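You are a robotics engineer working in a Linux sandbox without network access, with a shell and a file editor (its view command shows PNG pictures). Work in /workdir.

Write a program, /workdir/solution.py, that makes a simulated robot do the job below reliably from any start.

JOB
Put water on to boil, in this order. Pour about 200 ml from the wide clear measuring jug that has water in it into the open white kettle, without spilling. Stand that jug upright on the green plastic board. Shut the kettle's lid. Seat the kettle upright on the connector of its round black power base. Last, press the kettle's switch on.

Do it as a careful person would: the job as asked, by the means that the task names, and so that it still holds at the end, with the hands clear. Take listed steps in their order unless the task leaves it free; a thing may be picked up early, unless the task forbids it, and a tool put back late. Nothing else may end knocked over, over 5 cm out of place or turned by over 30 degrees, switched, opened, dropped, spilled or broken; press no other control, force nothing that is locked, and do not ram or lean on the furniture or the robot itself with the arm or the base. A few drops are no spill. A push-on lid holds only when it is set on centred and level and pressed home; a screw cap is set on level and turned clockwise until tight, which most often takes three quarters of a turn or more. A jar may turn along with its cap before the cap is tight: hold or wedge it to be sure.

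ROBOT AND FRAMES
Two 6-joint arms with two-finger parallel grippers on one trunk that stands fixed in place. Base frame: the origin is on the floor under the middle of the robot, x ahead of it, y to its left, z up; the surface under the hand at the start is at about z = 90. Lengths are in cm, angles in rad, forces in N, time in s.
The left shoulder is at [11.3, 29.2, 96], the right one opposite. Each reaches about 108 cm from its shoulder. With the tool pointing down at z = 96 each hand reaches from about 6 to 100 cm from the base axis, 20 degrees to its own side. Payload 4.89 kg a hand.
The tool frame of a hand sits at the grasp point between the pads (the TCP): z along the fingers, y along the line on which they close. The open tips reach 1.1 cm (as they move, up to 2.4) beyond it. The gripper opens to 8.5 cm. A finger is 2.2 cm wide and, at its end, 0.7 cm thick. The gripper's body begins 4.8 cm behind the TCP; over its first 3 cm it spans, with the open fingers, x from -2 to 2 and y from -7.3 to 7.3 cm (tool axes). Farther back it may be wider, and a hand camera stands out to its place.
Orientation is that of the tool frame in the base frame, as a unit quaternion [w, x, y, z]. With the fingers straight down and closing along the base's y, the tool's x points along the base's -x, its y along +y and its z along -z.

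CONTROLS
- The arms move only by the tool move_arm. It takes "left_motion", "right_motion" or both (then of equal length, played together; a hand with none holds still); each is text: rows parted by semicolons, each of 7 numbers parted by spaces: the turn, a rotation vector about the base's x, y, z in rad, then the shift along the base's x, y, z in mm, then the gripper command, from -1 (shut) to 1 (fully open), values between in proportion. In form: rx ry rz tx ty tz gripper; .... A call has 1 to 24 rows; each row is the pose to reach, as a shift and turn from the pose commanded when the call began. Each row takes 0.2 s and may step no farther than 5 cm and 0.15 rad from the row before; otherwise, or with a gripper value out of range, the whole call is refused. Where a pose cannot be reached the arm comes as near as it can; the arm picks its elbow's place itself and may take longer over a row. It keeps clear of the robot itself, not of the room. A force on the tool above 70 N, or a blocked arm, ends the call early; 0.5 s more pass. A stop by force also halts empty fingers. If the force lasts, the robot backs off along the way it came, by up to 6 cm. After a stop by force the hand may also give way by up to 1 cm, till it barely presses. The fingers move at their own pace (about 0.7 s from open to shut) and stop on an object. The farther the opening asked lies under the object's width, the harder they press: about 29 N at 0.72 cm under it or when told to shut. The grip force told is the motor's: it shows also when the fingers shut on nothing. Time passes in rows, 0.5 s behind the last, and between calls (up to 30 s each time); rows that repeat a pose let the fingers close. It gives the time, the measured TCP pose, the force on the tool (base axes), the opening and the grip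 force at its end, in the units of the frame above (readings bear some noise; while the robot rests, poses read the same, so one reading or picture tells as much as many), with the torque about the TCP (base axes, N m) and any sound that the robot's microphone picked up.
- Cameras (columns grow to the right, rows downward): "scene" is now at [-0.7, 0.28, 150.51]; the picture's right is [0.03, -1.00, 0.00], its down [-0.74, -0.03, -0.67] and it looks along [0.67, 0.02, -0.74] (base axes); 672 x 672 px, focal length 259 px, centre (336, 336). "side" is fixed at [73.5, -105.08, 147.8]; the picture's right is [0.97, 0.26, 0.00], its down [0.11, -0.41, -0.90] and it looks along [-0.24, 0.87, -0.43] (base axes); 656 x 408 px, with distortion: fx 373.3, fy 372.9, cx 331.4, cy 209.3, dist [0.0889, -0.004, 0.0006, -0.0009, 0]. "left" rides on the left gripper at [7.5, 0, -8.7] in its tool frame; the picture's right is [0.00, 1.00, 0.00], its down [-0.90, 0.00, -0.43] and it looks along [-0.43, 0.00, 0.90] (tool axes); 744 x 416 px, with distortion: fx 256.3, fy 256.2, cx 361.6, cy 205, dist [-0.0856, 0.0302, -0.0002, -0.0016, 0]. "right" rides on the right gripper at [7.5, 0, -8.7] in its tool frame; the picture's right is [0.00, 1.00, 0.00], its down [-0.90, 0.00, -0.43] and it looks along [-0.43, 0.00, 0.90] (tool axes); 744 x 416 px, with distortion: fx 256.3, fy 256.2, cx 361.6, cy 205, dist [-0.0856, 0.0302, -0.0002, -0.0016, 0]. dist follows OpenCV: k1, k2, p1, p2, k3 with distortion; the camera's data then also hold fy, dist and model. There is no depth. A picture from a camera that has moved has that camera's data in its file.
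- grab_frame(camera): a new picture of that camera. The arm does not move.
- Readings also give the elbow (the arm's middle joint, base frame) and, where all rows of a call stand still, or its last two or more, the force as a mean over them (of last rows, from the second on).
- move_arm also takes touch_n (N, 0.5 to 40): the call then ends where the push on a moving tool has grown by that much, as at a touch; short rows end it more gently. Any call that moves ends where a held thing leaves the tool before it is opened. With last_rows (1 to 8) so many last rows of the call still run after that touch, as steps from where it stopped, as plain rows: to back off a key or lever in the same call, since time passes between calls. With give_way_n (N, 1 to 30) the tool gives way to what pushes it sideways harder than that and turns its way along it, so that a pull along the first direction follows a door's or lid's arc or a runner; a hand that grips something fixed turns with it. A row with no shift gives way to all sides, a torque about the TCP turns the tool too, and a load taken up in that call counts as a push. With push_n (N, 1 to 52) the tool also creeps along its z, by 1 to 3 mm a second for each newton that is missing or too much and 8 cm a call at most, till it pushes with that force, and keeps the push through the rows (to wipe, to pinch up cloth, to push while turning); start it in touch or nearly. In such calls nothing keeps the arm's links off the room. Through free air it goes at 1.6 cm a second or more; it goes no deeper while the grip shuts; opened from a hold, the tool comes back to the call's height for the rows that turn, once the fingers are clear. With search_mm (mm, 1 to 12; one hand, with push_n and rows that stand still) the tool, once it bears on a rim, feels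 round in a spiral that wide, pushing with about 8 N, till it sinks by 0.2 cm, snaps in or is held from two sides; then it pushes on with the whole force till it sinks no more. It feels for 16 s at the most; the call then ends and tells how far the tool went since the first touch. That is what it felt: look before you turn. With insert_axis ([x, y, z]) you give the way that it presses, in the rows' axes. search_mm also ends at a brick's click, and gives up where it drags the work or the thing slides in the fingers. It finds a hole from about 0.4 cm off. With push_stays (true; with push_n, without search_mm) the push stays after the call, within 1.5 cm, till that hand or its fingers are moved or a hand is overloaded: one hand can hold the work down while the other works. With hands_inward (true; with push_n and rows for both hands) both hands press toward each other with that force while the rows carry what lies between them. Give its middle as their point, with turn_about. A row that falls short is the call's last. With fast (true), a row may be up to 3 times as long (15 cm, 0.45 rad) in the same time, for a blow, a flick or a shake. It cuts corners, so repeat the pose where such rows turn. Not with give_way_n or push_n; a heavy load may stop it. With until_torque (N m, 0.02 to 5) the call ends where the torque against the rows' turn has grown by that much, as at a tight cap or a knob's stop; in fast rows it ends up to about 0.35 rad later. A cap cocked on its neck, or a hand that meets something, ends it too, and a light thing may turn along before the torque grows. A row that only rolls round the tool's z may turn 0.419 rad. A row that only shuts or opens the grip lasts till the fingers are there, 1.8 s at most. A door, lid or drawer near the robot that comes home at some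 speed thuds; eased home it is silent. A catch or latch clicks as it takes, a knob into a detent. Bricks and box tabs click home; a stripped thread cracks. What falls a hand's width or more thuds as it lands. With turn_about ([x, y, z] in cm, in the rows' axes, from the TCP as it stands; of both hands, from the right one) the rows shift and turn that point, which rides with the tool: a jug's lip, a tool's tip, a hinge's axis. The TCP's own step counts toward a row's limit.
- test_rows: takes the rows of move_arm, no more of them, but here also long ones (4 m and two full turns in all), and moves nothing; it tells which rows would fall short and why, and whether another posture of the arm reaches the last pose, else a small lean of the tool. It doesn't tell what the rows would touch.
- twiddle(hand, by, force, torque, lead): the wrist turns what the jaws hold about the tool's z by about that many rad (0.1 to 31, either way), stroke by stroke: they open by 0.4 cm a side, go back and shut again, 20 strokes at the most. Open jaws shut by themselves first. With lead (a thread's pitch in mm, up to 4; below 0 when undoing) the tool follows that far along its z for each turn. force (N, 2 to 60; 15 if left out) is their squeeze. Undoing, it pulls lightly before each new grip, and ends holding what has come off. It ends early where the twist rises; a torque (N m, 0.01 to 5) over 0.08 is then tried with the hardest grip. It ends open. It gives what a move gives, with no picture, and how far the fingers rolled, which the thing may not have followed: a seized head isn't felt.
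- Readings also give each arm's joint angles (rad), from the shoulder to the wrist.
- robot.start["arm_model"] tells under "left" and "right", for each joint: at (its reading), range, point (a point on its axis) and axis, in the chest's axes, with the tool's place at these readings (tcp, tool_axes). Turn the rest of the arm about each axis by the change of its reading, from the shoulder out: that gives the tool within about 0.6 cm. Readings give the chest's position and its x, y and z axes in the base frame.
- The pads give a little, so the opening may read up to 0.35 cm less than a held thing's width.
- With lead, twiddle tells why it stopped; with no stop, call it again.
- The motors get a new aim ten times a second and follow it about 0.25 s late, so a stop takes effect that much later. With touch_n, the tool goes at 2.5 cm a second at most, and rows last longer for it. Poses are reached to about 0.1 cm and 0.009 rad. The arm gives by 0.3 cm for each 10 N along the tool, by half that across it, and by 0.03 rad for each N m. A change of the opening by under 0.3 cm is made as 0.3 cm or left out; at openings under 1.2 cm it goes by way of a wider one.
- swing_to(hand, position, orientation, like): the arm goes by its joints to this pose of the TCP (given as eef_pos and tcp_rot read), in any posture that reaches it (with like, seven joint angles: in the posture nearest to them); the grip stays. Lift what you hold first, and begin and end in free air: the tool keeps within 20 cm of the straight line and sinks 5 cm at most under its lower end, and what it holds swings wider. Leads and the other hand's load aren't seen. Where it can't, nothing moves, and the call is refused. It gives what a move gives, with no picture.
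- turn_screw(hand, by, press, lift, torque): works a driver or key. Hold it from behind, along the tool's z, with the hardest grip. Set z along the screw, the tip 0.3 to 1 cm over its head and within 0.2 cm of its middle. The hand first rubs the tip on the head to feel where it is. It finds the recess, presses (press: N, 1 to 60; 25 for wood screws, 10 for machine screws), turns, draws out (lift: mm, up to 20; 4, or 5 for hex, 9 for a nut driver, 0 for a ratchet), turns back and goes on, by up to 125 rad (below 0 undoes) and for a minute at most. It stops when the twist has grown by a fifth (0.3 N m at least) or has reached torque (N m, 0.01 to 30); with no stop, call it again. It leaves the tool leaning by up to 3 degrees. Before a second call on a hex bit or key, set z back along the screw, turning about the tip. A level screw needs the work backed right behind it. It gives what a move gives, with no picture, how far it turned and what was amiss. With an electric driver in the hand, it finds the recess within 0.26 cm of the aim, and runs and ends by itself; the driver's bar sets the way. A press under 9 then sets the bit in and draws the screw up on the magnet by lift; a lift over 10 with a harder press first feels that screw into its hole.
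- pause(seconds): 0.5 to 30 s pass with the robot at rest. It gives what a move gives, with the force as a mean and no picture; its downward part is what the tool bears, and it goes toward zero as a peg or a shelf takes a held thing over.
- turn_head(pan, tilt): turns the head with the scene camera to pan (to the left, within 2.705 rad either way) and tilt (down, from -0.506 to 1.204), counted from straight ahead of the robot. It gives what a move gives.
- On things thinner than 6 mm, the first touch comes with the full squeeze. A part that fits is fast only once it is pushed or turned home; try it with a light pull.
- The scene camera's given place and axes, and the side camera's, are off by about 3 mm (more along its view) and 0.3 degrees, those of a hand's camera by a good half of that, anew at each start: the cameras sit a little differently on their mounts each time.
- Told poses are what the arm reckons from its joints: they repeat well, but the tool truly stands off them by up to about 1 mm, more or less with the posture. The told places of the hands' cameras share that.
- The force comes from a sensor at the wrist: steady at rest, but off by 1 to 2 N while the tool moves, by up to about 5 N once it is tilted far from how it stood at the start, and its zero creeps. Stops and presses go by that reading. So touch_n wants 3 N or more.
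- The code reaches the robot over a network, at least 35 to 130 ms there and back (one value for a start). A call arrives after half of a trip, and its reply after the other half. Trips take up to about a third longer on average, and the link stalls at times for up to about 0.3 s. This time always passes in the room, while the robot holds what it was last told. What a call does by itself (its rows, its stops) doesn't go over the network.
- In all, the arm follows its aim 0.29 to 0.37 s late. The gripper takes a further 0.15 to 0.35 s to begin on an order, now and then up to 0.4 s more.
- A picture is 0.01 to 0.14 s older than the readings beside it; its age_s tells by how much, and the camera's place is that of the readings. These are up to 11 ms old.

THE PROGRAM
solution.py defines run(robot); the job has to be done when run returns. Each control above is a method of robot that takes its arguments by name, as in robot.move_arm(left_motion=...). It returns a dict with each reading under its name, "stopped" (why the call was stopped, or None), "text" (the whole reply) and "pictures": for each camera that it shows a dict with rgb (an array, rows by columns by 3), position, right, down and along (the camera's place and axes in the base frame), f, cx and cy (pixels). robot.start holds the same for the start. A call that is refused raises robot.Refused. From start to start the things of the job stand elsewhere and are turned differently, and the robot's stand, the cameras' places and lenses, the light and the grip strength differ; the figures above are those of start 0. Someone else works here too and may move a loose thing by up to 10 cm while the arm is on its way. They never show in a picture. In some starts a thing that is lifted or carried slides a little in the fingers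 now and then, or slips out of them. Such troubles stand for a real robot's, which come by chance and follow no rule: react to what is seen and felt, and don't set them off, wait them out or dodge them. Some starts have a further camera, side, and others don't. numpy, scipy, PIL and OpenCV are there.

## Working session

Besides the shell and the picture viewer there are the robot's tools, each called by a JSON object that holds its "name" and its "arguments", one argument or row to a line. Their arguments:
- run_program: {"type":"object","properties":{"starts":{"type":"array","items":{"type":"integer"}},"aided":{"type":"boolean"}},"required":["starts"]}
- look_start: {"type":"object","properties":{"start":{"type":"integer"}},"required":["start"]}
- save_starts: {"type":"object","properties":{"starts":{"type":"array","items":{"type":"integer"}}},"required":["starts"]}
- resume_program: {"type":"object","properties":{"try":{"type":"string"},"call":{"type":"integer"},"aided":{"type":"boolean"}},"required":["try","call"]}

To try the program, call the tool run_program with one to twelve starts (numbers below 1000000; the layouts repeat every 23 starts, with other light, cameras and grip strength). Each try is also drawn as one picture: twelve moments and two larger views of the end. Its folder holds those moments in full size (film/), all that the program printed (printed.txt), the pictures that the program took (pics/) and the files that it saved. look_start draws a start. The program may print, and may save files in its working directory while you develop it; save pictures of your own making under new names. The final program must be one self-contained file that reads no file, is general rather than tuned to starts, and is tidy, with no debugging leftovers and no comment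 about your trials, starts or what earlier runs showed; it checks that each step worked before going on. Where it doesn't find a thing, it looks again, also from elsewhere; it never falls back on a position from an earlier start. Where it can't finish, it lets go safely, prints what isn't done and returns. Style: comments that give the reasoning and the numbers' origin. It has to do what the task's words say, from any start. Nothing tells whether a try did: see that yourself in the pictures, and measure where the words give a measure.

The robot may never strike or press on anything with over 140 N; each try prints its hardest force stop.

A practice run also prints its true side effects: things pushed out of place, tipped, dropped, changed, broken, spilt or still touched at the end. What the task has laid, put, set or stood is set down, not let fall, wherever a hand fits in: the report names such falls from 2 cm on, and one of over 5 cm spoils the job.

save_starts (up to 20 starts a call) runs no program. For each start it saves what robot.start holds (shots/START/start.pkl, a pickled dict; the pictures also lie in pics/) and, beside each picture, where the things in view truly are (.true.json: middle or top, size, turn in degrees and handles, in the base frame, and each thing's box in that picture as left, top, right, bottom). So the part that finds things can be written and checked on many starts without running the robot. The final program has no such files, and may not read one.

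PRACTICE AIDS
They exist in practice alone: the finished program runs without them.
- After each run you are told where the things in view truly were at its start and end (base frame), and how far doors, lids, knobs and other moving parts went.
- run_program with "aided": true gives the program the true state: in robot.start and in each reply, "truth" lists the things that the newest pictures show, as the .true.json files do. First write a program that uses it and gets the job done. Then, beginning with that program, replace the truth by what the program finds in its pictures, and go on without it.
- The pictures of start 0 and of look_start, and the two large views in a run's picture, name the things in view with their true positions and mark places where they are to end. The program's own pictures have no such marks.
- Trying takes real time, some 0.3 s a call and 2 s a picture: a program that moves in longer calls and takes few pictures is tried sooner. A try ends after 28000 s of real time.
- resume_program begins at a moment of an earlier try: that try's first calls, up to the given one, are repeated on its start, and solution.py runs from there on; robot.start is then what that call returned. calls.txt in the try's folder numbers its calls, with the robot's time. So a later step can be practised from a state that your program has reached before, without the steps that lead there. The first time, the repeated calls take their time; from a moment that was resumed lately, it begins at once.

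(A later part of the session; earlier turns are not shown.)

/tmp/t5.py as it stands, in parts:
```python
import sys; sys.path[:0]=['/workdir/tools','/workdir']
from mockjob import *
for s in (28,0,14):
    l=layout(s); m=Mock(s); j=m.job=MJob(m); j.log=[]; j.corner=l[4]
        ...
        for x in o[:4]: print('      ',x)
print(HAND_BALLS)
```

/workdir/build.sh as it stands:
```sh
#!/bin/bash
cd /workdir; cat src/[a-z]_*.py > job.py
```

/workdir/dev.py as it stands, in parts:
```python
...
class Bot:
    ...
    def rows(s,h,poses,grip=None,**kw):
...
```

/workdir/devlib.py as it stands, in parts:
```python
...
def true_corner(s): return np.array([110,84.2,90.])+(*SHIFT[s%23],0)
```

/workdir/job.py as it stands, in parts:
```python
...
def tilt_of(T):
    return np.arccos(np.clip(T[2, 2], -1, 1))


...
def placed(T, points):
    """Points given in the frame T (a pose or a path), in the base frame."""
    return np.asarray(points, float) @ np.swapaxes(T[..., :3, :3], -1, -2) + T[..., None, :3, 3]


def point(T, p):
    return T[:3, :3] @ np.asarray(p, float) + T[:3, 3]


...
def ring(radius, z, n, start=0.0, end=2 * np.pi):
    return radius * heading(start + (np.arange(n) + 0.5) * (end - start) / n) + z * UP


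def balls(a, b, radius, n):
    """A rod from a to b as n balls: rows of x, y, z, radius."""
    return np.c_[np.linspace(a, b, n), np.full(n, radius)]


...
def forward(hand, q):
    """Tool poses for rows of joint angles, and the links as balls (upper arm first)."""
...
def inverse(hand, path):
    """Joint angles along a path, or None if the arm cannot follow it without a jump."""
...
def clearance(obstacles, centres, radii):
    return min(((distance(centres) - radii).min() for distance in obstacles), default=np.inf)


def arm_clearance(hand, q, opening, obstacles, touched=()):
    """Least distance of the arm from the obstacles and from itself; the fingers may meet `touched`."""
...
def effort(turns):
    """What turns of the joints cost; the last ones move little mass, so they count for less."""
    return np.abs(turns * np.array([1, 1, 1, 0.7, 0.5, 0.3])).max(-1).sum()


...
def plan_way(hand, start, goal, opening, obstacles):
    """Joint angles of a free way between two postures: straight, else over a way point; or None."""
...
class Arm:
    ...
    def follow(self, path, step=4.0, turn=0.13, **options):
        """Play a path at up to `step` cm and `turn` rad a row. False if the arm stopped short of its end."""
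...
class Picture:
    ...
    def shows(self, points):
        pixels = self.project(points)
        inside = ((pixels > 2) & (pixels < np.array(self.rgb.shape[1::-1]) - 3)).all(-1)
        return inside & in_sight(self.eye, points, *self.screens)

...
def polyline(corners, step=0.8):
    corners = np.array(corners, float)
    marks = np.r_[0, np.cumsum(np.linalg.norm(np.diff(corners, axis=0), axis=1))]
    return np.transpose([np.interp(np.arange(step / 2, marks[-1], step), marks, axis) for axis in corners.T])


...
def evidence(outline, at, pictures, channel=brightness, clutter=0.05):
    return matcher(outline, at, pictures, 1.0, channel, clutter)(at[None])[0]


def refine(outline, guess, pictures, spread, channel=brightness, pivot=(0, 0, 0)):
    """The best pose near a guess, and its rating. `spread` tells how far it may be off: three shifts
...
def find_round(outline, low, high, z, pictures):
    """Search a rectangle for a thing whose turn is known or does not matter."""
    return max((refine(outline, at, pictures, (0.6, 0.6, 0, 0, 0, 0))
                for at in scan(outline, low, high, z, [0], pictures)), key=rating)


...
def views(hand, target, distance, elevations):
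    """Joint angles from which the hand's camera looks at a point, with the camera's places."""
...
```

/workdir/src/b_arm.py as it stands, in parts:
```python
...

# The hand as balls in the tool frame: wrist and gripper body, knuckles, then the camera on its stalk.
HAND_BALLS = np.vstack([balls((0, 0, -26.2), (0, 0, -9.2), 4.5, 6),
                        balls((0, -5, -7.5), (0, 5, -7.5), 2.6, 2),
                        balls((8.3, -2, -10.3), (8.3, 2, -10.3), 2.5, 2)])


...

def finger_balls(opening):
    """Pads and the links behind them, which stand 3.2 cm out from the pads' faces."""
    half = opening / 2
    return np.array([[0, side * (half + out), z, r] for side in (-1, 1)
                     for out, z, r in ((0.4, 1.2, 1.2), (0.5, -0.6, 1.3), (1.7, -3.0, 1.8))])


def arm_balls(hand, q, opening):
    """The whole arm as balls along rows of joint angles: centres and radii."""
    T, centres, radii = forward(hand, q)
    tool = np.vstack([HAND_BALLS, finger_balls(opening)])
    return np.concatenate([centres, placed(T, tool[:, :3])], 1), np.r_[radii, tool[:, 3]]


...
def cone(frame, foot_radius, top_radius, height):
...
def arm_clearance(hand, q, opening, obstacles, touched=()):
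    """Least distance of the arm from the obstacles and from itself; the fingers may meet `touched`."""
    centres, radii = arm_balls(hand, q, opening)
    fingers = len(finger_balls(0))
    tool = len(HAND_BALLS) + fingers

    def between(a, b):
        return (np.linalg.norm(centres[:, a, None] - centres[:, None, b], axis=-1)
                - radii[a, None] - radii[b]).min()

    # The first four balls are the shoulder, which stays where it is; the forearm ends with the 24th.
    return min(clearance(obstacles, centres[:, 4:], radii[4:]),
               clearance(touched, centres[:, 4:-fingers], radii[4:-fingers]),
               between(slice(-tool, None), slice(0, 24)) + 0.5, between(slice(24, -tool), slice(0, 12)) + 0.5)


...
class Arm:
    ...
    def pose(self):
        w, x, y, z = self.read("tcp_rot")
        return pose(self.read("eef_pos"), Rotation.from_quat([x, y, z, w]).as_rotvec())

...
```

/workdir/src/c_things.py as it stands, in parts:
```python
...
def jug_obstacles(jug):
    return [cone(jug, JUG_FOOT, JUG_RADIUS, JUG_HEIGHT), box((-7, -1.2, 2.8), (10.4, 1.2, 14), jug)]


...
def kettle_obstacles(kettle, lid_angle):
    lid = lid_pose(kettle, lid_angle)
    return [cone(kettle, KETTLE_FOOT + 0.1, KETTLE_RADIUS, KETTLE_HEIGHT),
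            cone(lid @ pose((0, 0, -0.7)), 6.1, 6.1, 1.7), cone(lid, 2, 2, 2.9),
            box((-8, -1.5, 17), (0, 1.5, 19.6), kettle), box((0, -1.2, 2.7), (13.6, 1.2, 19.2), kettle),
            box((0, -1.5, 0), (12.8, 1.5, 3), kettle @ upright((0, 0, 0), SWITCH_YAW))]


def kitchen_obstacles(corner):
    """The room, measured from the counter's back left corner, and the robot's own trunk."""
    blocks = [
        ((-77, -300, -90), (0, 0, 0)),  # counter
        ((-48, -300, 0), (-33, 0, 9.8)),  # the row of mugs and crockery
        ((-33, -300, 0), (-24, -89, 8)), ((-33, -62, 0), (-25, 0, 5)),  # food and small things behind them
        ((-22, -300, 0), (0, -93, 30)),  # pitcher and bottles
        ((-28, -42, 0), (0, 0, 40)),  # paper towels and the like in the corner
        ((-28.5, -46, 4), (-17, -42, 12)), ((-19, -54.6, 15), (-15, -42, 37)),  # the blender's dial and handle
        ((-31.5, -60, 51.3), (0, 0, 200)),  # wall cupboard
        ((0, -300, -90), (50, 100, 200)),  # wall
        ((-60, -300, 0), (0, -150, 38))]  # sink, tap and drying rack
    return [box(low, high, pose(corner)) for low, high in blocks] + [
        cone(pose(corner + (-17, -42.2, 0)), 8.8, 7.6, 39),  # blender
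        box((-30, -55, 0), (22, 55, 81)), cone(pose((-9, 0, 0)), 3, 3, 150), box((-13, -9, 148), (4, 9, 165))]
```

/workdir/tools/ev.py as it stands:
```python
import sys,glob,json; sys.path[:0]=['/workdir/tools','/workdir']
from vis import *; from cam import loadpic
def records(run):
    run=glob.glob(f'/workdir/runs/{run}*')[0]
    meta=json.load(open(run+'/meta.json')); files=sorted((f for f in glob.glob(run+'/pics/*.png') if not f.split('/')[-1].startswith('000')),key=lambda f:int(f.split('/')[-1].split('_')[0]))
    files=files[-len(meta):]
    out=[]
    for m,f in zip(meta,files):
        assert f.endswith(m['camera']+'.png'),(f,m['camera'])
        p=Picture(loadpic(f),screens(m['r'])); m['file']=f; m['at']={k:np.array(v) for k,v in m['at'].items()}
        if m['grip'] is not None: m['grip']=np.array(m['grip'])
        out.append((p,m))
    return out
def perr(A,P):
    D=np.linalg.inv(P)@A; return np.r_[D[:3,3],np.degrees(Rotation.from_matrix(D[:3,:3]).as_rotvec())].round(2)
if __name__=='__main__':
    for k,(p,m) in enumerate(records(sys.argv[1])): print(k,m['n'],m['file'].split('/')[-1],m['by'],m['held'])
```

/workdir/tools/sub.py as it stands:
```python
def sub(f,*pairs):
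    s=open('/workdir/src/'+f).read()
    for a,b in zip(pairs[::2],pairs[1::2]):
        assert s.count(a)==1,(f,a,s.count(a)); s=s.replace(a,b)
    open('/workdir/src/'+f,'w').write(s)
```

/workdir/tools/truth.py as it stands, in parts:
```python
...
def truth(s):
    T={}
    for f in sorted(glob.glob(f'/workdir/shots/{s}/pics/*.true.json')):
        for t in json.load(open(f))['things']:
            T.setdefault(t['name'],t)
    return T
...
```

View /workdir/viz/m1.png

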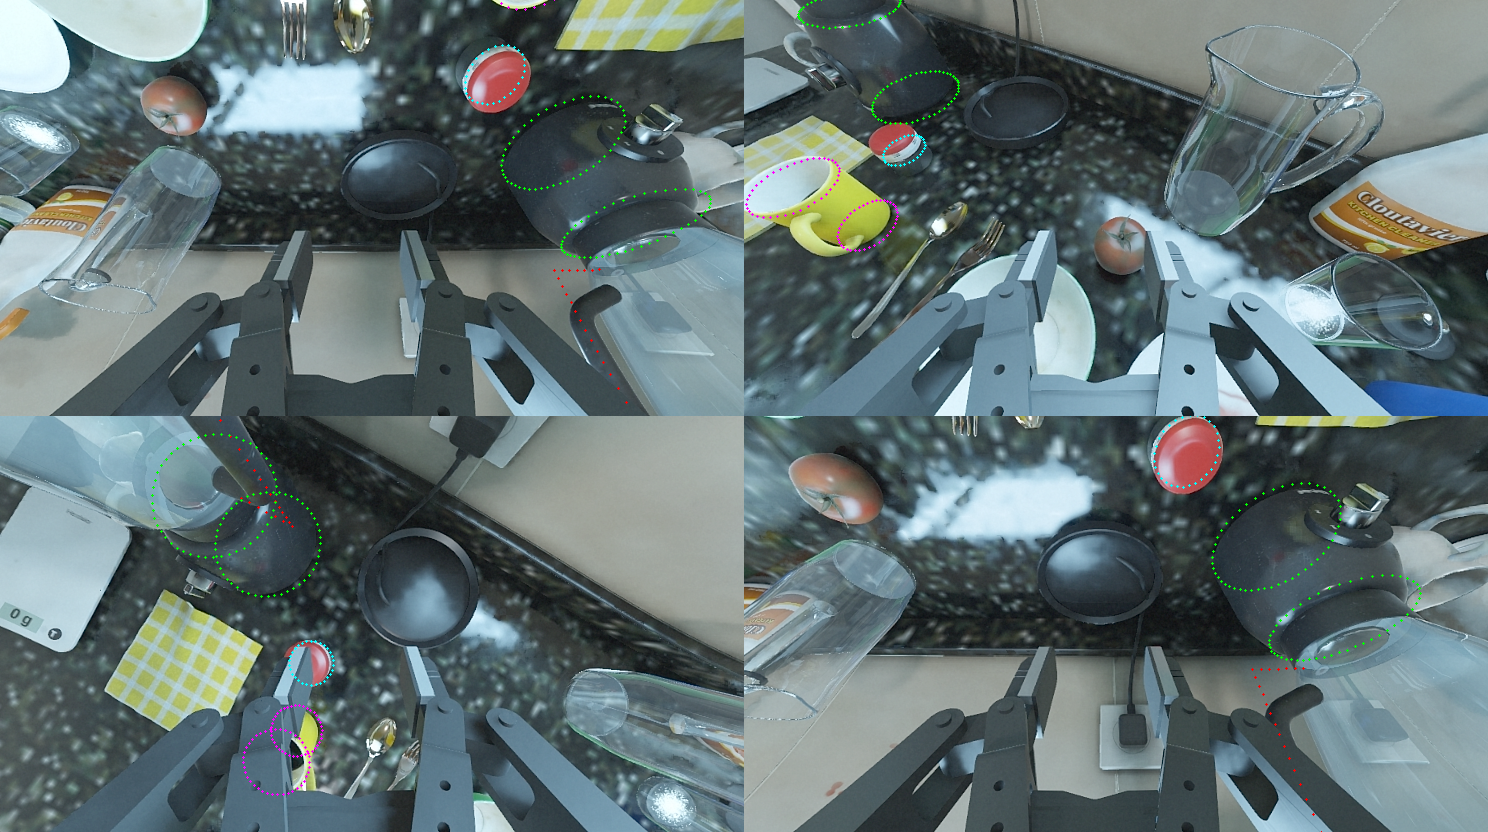

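```bash
cd /workdir; export OMP_NUM_THREADS=1; cat > /tmp/e1.py <<'EOF'
import sys; sys.path.insert(0,'/workdir/tools')
from sub import sub
sub('c_things.py','''        ((-48, -300, 0), (-33, 0, 9.8)),  # the row of mugs and crockery
        ((-33, -300, 0), (-24, -89, 8)), ((-33, -62, 0), (-25, 0, 5)),  # food and small things behind them
''','''        ((-48, -300, 0), (-35.8, 0, 9.8)), ((-48, -300, 0), (-28, 0, 2.4)),  # the row of mugs and cutlery
        ((-36, -300, 0), (-31, -83, 8)), ((-33, -300, 0), (-22, -90, 8)),  # crockery and food behind it
''','''((-19, -54.6, 15), (-15, -42, 37)),''','''((-18.3, -54.4, 21), (-15.7, -42, 37)),''',
'''8.8, 7.6, 39),  # blender
''','''8.6, 7.4, 39),  # blender
        cone(pose(corner + (-29, -58.2, 0)), 3.2, 3.2, 5),  # timer
''')
sub('b_arm.py','''# The hand as balls in the tool frame: wrist and gripper body, knuckles, then the camera on its stalk.
HAND_BALLS = np.vstack([balls((0, 0, -26.2), (0, 0, -9.2), 4.5, 6),
                        balls((0, -5, -7.5), (0, 5, -7.5), 2.6, 2),
                        balls((8.3, -2, -10.3), (8.3, 2, -10.3), 2.5, 2)])
''','''FINGER_BALLS = 6
''','''def finger_balls(opening):
    """Pads and the links behind them, which stand 3.2 cm out from the pads' faces."""
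    half = opening / 2
    return np.array([[0, side * (half + out), z, r] for side in (-1, 1)
                     for out, z, r in ((0.4, 1.2, 1.2), (0.5, -0.6, 1.3), (1.7, -3.0, 1.8))])
''','''def hand_balls(opening):
    """The hand in the tool frame: its body, the camera on its stalk, the knuckles, and last the fingers."""
    knuckle = 3.9 + 0.13 * opening
    fingers = [[0, side * (opening / 2 + out), z, r] for side in (-1, 1)
               for out, z, r in ((0.4, 1.2, 1.2), (0.5, -0.6, 1.3), (1.7, -3.0, 1.8))]
    return np.vstack([balls((0, 0, -26.2), (0, 0, -9.2), 4.5, 6), balls((8.3, -2, -10.3), (8.3, 2, -10.3), 2.5, 2),
                      balls((0, -knuckle, -7.5), (0, knuckle, -7.5), 2.6, 2), fingers])
''','''    tool = np.vstack([HAND_BALLS, finger_balls(opening)])
''','''    tool = hand_balls(opening)
''','''    fingers = len(finger_balls(0))
    tool = len(HAND_BALLS) + fingers
''','''    tool, fingers = len(hand_balls(0)), 6
''')
sub('b_arm.py','''
FINGER_BALLS = 6
''','')
EOF
python /tmp/e1.py; ./build.sh; sed -i 's/for s in (28,0,14):/for s in (28,0,14,20):/; s/o\[:4\]/o[:3]/; s/print(HAND_BALLS)//; s/\[3:6\]/[3:7]/' /tmp/t5.py; python /tmp/t5.py; sed -n '/def kitchen_obstacles/,/^$/p' src/c_things.py
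```

```text
28
   180
       (0.4, 50, 60, 135, [(0.4, 'o11', 15), (0.7, 'o12', 7), (1.4, 'k4', 6)])
       (0.1, 50, 80, 180, [(0.1, 'k4', 8), (0.1, 'o12', 6), (0.9, 'o11', 15)])
       (0.1, 50, 80, -135, [(0.1, 'o11', 9), (0.5, 'k4', 8), (1.0, 'o12', 6)])
   190
       (0.9, 60, 80, -135, [(0.9, 'k4', 8), (1.4, 'o11', 9), (1.8, 'o0', 6)])
       (0.9, 60, 60, 180, [(0.9, 'o11', 9), (1.3, 'o0', 7), (2.1, 'k4', 8)])
       (0.8, 50, 60, 135, [(0.8, 'o12', 7), (1.4, 'k4', 6), (2.2, 'o0', 7)])
   200
       (1.8, 60, 20, 90, [(1.8, 'o11', 5), (1.8, 'o7', 8), (2.0, 'o12', 15)])
       (1.5, 70, 60, -135, [(1.5, 'o11', 9), (2.1, 'o7', 9), (2.4, 'o0', 6)])
       (1.4, 70, 80, -135, [(1.4, 'k0', 5), (1.4, 'k4', 8), (2.2, 'o7', 5)])
   210
       (1.7, 70, 40, -135, [(1.7, 'o0', 6), (1.9, 'o12', 12), (2.8, 'o7', 9)])
       (1.7, 70, 20, 135, [(1.7, 'o0', 7), (2.1, 'k0', 8), (2.1, 'o12', 15)])
       (1.7, 70, 0, 90, [(1.7, 'k0', 8), (1.8, 'o12', 15), (2.3, 'o7', 8)])
0
   180
       (0.9, 60, 80, -135, [(0.9, 'k4', 8), (1.1, 'o7', 9), (1.6, 'o11', 9)])
       (0.7, 50, 80, -90, [(0.7, 'o12', 8), (0.9, 'k4', 4), (1.6, 'o7', 9)])
       (0.7, 50, 60, 135, [(0.7, 'o12', 7), (1.4, 'k4', 6), (2.3, 'o0', -3)])
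   190
       (1.8, 60, 60, -135, [(1.8, 'o0', 6), (2.1, 'o7', 9), (2.7, 'o11', 9)])
       (1.8, 60, 40, 135, [(1.8, 'o0', 7), (2.6, 'o7', 5), (2.7, 'k0', 8)])
       (1.4, 50, 60, 135, [(1.4, 'k4', 6), (1.4, 'o12', 9), (2.2, 'o0', 7)])
   200
       (2.4, 70, 60, -135, [(2.4, 'o0', 6), (2.4, 'o7', 9), (2.5, 'k0', 5)])
       (2.1, 70, 40, 180, [(2.1, 'o0', 6), (3.0, 'k0', 8), (3.1, 'o7', 5)])
       (2.1, 70, 20, 135, [(2.1, 'k0', 8), (2.3, 'o7', 5), (2.4, 'o0', 7)])
   210
       (2.1, 70, 20, -135, [(2.1, 'o12', 12), (2.8, 'o7', 9), (3.0, 'o0', 6)])
       (2.0, 80, 20, 180, [(2.0, 'k0', 5), (2.6, 'o5', -7), (3.0, 'o7', 9)])
       (2.0, 80, 20, -135, [(2.0, 'k0', 5), (2.0, 'o7', 9), (2.6, 'o5', -7)])
14
   180
       (1.1, 50, 60, -135, [(1.1, 'o6', 7), (1.4, 'o12', 8), (1.5, 'o11', 9)])
       (0.9, 60, 80, -135, [(0.9, 'k4', 8), (1.5, 'o7', 9), (2.1, 'o11', 9)])
       (0.9, 60, 60, -135, [(0.9, 'o11', 9), (0.9, 'o7', 9), (1.0, 'o6', 7)])
   190
       (1.4, 70, 80, -135, [(1.4, 'k0', 5), (1.4, 'k4', 8), (1.7, 'o7', 9)])
       (1.4, 60, 20, 90, [(1.4, 'o7', 8), (1.7, 'o11', 5), (2.4, 'o12', 15)])
       (1.3, 70, 60, 180, [(1.3, 'k0', 8), (2.0, 'o7', 5), (2.1, 'k4', 8)])
   200
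       (2.1, 70, 40, -135, [(2.1, 'o7', 9), (2.3, 'o12', 12), (2.6, 'o0', 6)])
       (1.9, 70, 60, -135, [(1.9, 'o0', 6), (2.5, 'k0', 5), (2.9, 'o7', 9)])
       (1.9, 70, 20, 135, [(1.9, 'o0', 7), (2.1, 'k0', 8), (2.4, 'o12', 15)])
   210
       (2.1, 80, 0, 180, [(2.1, 'k0', 5), (2.4, 'o7', 9), (2.6, 'o5', -7)])
       (2.0, 80, 20, 180, [(2.0, 'k0', 5), (3.1, 'o12', 14), (3.2, 'k1', 4)])
       (2.0, 80, 20, -135, [(2.0, 'k0', 5), (2.5, 'o7', 9), (2.7, 'o12', 12)])
20
   180
       (0.6, 50, 60, 135, [(0.6, 'o11', 13), (0.7, 'o12', 7), (1.4, 'k4', 6)])
       (0.4, 60, 80, 180, [(0.4, 'k0', 8), (0.4, 'o11', 9), (0.6, 'k4', 8)])
       (0.4, 50, 80, -135, [(0.4, 'o11', 9), (0.5, 'k4', 8), (0.8, 'o0', 6)])
   190
       (1.0, 60, 80, -90, [(1.0, 'k4', 3), (1.5, 'o7', 9), (1.7, 'o12', 12)])
       (0.9, 50, 60, 135, [(0.9, 'o0', 7), (1.0, 'o12', 7), (1.4, 'k4', 6)])
       (0.8, 50, 40, 90, [(0.8, 'k4', 6), (1.5, 'o12', 9), (1.9, 'o11', 8)])
   200
       (1.4, 70, 80, -90, [(1.4, 'k0', 5), (1.4, 'o7', 9), (1.6, 'o12', 12)])
       (1.4, 70, 80, -135, [(1.4, 'k0', 5), (1.4, 'k4', 8), (1.9, 'o0', 6)])
       (1.4, 70, 60, -135, [(1.4, 'o0', 6), (1.7, 'o11', 9), (1.9, 'o12', 12)])
   210
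       (1.7, 80, 40, -135, [(1.7, 'k0', 5), (1.7, 'o12', 11), (2.2, 'o11', 9)])
       (1.7, 80, 20, 180, [(1.7, 'o11', 9), (2.0, 'k0', 5), (2.0, 'o12', 11)])
       (1.6, 80, 20, -135, [(1.6, 'o6', 7), (1.6, 'o7', 9), (1.7, 'o12', 11)])
def kitchen_obstacles(corner):
    """The room, measured from the counter's back left corner, and the robot's own trunk."""
    blocks = [
        ((-77, -300, -90), (0, 0, 0)),  # counter
        ((-48, -300, 0), (-35.8, 0, 9.8)), ((-48, -300, 0), (-28, 0, 2.4)),  # the row of mugs and cutlery
        ((-36, -300, 0), (-31, -83, 8)), ((-33, -300, 0), (-22, -90, 8)),  # crockery and food behind it
        ((-22, -300, 0), (0, -93, 30)),  # pitcher and bottles
        ((-28, -42, 0), (0, 0, 40)),  # paper towels and the like in the corner
        ((-28.5, -46, 4), (-17, -42, 12)), ((-18.3, -54.4, 21), (-15.7, -42, 37)),  # the blender's dial and handle
        ((-31.5, -60, 51.3), (0, 0, 200)),  # wall cupboard
        ((0, -300, -90), (50, 100, 200)),  # wall
        ((-60, -300, 0), (0, -150, 38))]  # sink, tap and drying rack
    return [box(low, high, pose(corner)) for low, high in blocks] + [
        cone(pose(corner + (-17, -42.2, 0)), 8.6, 7.4, 39),  # blender
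        cone(pose(corner + (-29, -58.2, 0)), 3.2, 3.2, 5),  # timer
        box((-30, -55, 0), (22, 55, 81)), cone(pose((-9, 0, 0)), 3, 3, 150), box((-13, -9, 148), (4, 9, 165))]
```

```bash
cd /workdir; export OMP_NUM_THREADS=1; cat > /tmp/t7.py <<'EOF'
import sys; sys.path[:0]=['/workdir/tools','/workdir']
from ev import *
for run in ('010_start0','010_start1','010_start2','010_start3','016_start0','016_start6','016_start13'):
    s=int(run.split('start')[1]); B=np.array(truth(s)['kettle base']['centre']); c=true_corner(s)
    for p,m in records(run):
        if m['camera']=='scene': continue
        if m['held']=='the kettle':
            k=m['at']['the kettle']; cs,rs=p.screens
            ax=np.linspace(5*UP,15*UP,3); hb=polyline([(9,0,4),(12.3,0,6),(12.2,0,17)],1.5)
            p.screens=(np.vstack([cs,placed(k,ax),placed(k,KETTLE_BALLS[:,:3]),placed(k,hb)]),np.r_[rs,[7,7,6.5],KETTLE_BALLS[:,3]+.3,np.full(len(hb),1.5)])
        elif m['held'] or np.linalg.norm(m['at']['the kettle'][:2,3]-B[:2])<20 or m['lid']: continue
        if p.shows(B+ring(8,0,20)).sum()<3 or np.linalg.norm(p.eye-B)>60: continue
        at,r=find_round(base_outline,B[:2]-12,B[:2]+12,90,[p])
        a2,r2=refine(base_outline,at,[p],(.4,.4,.25,.04,.04,0))
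        a3,r3=refine(base_outline,pose((*B[:2],90)),[p],(.4,.4,.25,.04,.04,0))
        ev=lambda a:round(evidence(base_outline,a,[p],clutter=.12))
        # best false
        f=max(ev(refine(base_outline,find_round(base_outline,B[:2]+d-4,B[:2]+d+4,90,[p])[0],[p],(.4,.4,.25,.04,.04,0))[0]) for d in ((-9,0),(0,9),(0,-9),(8,7),(8,-7)))
        print(run,m['file'].split('/')[-1],m['held'] and round(np.linalg.norm(m['at']['the kettle'][:2,3]-B[:2])),'d',round(np.linalg.norm(p.eye-B)),'flat',at[:2,3]-B[:2],round(r,2),ev(at),'tilt',point(a2,(0,0,1.1))-B,round(np.degrees(tilt_of(a2)),1),round(r2,2),ev(a2),'true',point(a3,(0,0,1.1))-B,ev(a3),'false',f,flush=True)
EOF
timeout 560 python /tmp/t7.py
```

```text
010_start0 072_right.png None d 43 flat [ 0.   -0.31] 0.32 23 tilt [ 0.1  -0.25 -0.11] 0.5 0.32 24 true [ 0.1  -0.25 -0.11] 24 false 3
010_start0 093_left.png 0 d 32 flat [1.4  0.43] 0.18 3 tilt [0.89 0.28 0.38] 5.0 0.31 8 true [0.35 0.17 0.1 ] 5 false 0
010_start0 096_left.png 0 d 29 flat [2.46 1.  ] 0.19 2 tilt [2.37 0.97 0.17] 0.9 0.23 3 true [0.66 0.55 0.01] 1 false 0
010_start1 072_right.png None d 39 flat [0.21 0.33] 0.29 22 tilt [0.01 0.3  0.14] 1.4 0.36 29 true [-0.    0.29  0.16] 29 false -1
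010_start1 092_left.png 1 d 31 flat [-0.18 -0.37] 0.27 9 tilt [-0.23 -0.37  0.15] 0.4 0.28 9 true [-0.19 -0.37  0.04] 9 false 1
010_start1 096_left.png 0 d 28 flat [1.51 0.4 ] 0.23 5 tilt [ 1.58  0.73 -0.05] 4.2 0.25 5 true [ 0.11 -0.35 -0.25] 6 false 5
010_start2 082_right.png None d 38 flat [ 0.06 -0.28] 0.28 20 tilt [ 0.07 -0.23  0.03] 1.3 0.32 24 true [ 0.05 -0.23  0.05] 24 false 1
010_start2 102_left.png 0 d 31 flat [ 2.79 -0.11] 0.26 5 tilt [ 2.74 -0.15  0.22] 1.1 0.26 5 true [ 0.26  0.18 -0.17] 3 false 1
010_start2 105_left.png 0 d 28 flat [2.69 0.17] 0.2 2 tilt [2.72 0.16 0.36] 0.8 0.29 3 true [1.03 0.44 0.03] 3 false 0
010_start3 075_right.png None d 38 flat [-0.09 -0.04] 0.28 20 tilt [-0.03 -0.08 -0.06] 1.2 0.3 21 true [-0.04 -0.08 -0.06] 21 false -2
016_start0 092_left.png None d 43 flat [-0.1  -0.01] 0.27 18 tilt [ 0.02  0.03 -0.12] 0.7 0.28 19 true [ 0.05  0.04 -0.15] 19 false 1
016_start0 095_left.png None d 26 flat [-0.06 -0.15] 0.35 25 tilt [-0.08 -0.13 -0.15] 1.1 0.37 28 true [-0.09 -0.12 -0.16] 28 false 0
016_start6 098_left.png None d 39 flat [-0.08  0.26] 0.27 17 tilt [-0.02  0.34 -0.14] 0.9 0.27 18 true [ 0.12  0.25 -0.33] 19 false -1
016_start6 101_left.png None d 26 flat [-0.06  0.31] 0.35 28 tilt [-0.02  0.29 -0.11] 0.7 0.36 30 true [-0.02  0.29 -0.11] 30 false -3
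016_start13 134_left.png None d 41 flat [ 0.41 -0.37] 0.24 14 tilt [ 0.2  -0.37 -0.24] 1.5 0.27 18 true [ 0.1  -0.36 -0.15] 18 false -1
016_start13 137_left.png None d 50 flat [0.33 1.51] 0.24 13 tilt [ 0.14  0.74 -0.03] 2.3 0.28 18 true [-0.02  0.53  0.15] 19 false 3
016_start13 140_left.png None d 39 flat [-0.01  0.48] 0.33 27 tilt [-0.04  0.46 -0.34] 1.0 0.34 29 true [-0.04  0.46 -0.34] 29 false -2
016_start13 143_left.png None d 26 flat [-0.04  0.68] 0.25 14 tilt [-0.16  0.47  0.  ] 1.0 0.34 24 true [-0.15  0.46 -0.01] 24 false -3
016_start13 146_left.png None d 38 flat [ 0.3  -0.33] 0.28 19 tilt [ 0.19 -0.35 -0.32] 0.9 0.3 22 true [ 0.11 -0.34 -0.22] 22 false -3
016_start13 165_left.png 31 d 56 flat [ 0.88 -0.22] 0.2 9 tilt [ 0.86 -0.26 -0.28] 1.7 0.23 12 true [ 0.63 -0.32 -0.11] 12 false 1
016_start13 168_left.png 14 d 45 flat [ 0.63 -0.32] 0.21 5 tilt [ 0.79 -0.3  -0.39] 2.8 0.24 7 true [ 0.71 -0.31 -0.3 ] 7 false 1
016_start13 171_left.png 0 d 30 flat [2.96 2.07] 0.13 0 tilt [ 2.74  1.89 -0.05] 2.7 0.16 1 true [ 0.28 -0.27 -0.56] 5 false 1
```

```bash
cd /workdir; sed -n 93,101p runs/016_start13/calls.txt | cut -c1-260; export OMP_NUM_THREADS=1; cat > /tmp/t8.py <<'EOF'
import sys; sys.path[:0]=['/workdir/tools','/workdir']
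from ev import *
for p,m in records('016_start13'):
    if 90<m['n']<104: print(m['n'],m['r'])
EOF
python /tmp/t8.py | cut -c1-420
```

```text
93 245.0 s move_arm
94 247.6 s move_arm
95 247.7 s grab_frame
96 250.0 s move_arm
97 254.4 s move_arm
98 258.6 s move_arm
99 258.7 s grab_frame
100 258.9 s grab_frame
101 265.1 s move_arm
95 {'time': 247.6, 'left_eef_pos': [36.33, -29.34, 110.91], 'left_tcp_rot': [0.09, 0.905, -0.241, 0.34], 'left_contact_force': [2.8, 0.6, -1.6], 'left_gripper_width': 4.52, 'left_joint angles': [1.11, 0.449, 0.0, 1.407, 2.484, 1.946, -2.674], 'right_eef_pos': [42.03, -73.24, 130.32], 'right_tcp_rot': [-0.003, 0.48, 0.877, -0.002], 'right_contact_force': [0.3, -0.5, 0.4], 'right_gripper_width': 8.52, 'right_joint angl
99 {'time': 258.6, 'left_eef_pos': [35.93, 20.2, 125.97], 'left_tcp_rot': [0.114, -0.001, 0.993, -0.001], 'left_contact_force': [0.6, 0.8, 0.7], 'left_gripper_width': 4.52, 'left_joint angles': [0.307, -0.414, 0.0, 1.66, 1.466, 1.639, 0.3], 'right_eef_pos': [42.04, -73.24, 130.32], 'right_tcp_rot': [-0.003, 0.48, 0.877, -0.002], 'right_contact_force': [0.3, -0.5, 0.2], 'right_gripper_width': 8.52, 'right_joint angles
100 {'time': 258.6, 'left_eef_pos': [35.93, 20.2, 125.97], 'left_tcp_rot': [0.114, -0.001, 0.993, -0.001], 'left_contact_force': [0.6, 0.8, 0.7], 'left_gripper_width': 4.52, 'left_joint angles': [0.307, -0.414, 0.0, 1.66, 1.466, 1.639, 0.3], 'right_eef_pos': [42.04, -73.24, 130.32], 'right_tcp_rot': [-0.003, 0.48, 0.877, -0.002], 'right_contact_force': [0.3, -0.5, 0.2], 'right_gripper_width': 8.52, 'right_joint angle
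103 {'time': 269.2, 'left_eef_pos': [41.22, 9.95, 125.75], 'left_tcp_rot': [0.068, -0.651, 0.754, 0.058], 'left_contact_force': [0.0, 0.8, 1.0], 'left_gripper_width': 0.0, 'left_joint angles': [0.539, 0.021, 0.0, 1.244, 1.199, 1.737, 1.969], 'right_eef_pos': [42.02, -73.24, 130.33], 'right_tcp_rot': [-0.002, 0.48, 0.877, -0.002], 'right_contact_force': [0.3, -0.1, 0.2], 'right_gripper_width': 8.52, 'right_joint angle
```

```bash
cd /workdir; export OMP_NUM_THREADS=1; cat > /tmp/t8.py <<'EOF'
import sys; sys.path[:0]=['/workdir/tools','/workdir']
from ev import *
M={m['n']:m for p,m in records('016_start13')}
m=M[95]; q0=np.delete(m['r']['left_joint angles'],2); q1=np.delete(M[99]['r']['left_joint angles'],2)
ob=kitchen_obstacles(np.array(m['corner']))+jug_obstacles(m['at']['the jug'])+kettle_obstacles(m['at']['the kettle'],LID_OPEN)
w=plan_way('left',q0,q1,4.5,ob); print(len(w),w[::6].round(2))
class L:
    reply=m['r']
class A(Arm):
    def play(s,rows,**o):
        here=s.pose; T=pose(here[:3,3]+rows[-1][1],rows[-1][0]); T[:3,:3]=T[:3,:3]@here[:3,:3]; print(len(rows),T[:3,3],inverse('left',T)); s.P=T; return {'stopped':None}
    P=None
    @property
    def pose(s): return s.P if s.P is not None else Arm.pose.fget(s)
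A(L,'left').follow(forward('left',w)[0])
EOF
python /tmp/t8.py | cut -c1-420; ls runs/016_start13
```

```text
66 [[ 1.11  0.45  1.41  2.48  1.95 -2.67]
 [ 1.1   0.4   1.26  2.28  1.94 -2.62]
 [ 1.02  0.32  1.3   2.2   1.91 -2.33]
 [ 0.94  0.23  1.34  2.11  1.88 -2.03]
 [ 0.86  0.15  1.38  2.03  1.85 -1.73]
 [ 0.78  0.07  1.42  1.95  1.82 -1.43]
 [ 0.7  -0.01  1.46  1.87  1.79 -1.14]
 [ 0.61 -0.1   1.5   1.78  1.76 -0.84]
 [ 0.53 -0.18  1.54  1.7   1.73 -0.54]
 [ 0.45 -0.26  1.59  1.62  1.7  -0.25]
 [ 0.37 -0.35  1.63  1.53  1.66  0.05]]
17 [ 44.62  -3.13 125.41] [[ 0.73  0.02  1.45  1.9   1.8  -1.27]]
17 [ 35.89  20.2  126.04] [[ 0.31 -0.41  1.66  1.47  1.64  0.3 ]]
calls.txt
film
film.png
meta.json
pics
printed.txt
solution.py
```

```bash
cd /workdir; export OMP_NUM_THREADS=1; git init -q . 2>/dev/null; cat >> /tmp/t8.py <<'EOF'
k=m['at']['the kettle']; target=point(k,15*UP)
for q,eye in sorted(views('left',target,32,(75,60)),key=lambda v:effort(v[0]-q0))[:4]:
    print(q,eye,arm_clearance('left',q[None],8.5,ob),clearance(ob,np.linspace(eye,target+ring(5,0,6),12)[:7],0))
    w=plan_way('left',q0,q,4.5,ob); print(None if w is None else len(w))
    if w is not None: A(L,'left').follow(forward('left',w)[0])
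print(m['at']['the jug'][:3,3],arm_clearance('left',q0[None],4.5,ob))
EOF
python /tmp/t8.py | cut -c1-420 | tail -n +14; rm -rf .git; grep -n "95\]\|96\]\|97\]" runs/016_start13/printed.txt
```

```text
[ 1.   -0.3   1.85  1.61  2.39 -1.64] [ 28.81  12.24 132.71] 3.2875258504683984 -0.4487432197078107
22
14 [ 29.87  12.85 121.29] [[ 1.   -0.3   1.85  1.61  2.39 -1.64]]
[ 0.73 -0.33  1.72  1.58  2.1  -1.94] [ 35.5   16.1  135.91] 3.6917407678157392 -0.7247842179565517
20
15 [ 33.96  15.21 124.56] [[ 0.73 -0.33  1.72  1.58  2.1  -1.94]]
[ 0.75 -0.04  1.4   1.23  2.11 -1.31] [ 38.53  13.07 135.91] 3.543136965115444 -0.5716043917699833
29
15 [ 37.64  11.53 124.56] [[ 0.75 -0.04  1.4   1.23  2.11 -1.31]]
[ 0.31 -0.41  1.66  1.47  1.64  0.3 ] [ 26.67  20.24 132.71] 3.274179235505888 1.114955144061918
66
17 [ 44.67  -3.1  125.36] [[ 0.73  0.02  1.45  1.9   1.8  -1.27]]
17 [ 35.95  20.24 125.95] [[ 0.31 -0.41  1.66  1.47  1.64  0.3 ]]
[ 48.95 -36.23  91.1 ] 4.76135143704372
57:[95] t=247.6   spot jug set_down/locate 1 [ 49.  -36.3  91.1] y149 t0.0 err [-0.26 -0.31  0.05] [ 0.   0.  -0.4] ev 16
58:[95] t=247.6 ===== shut_lid
```

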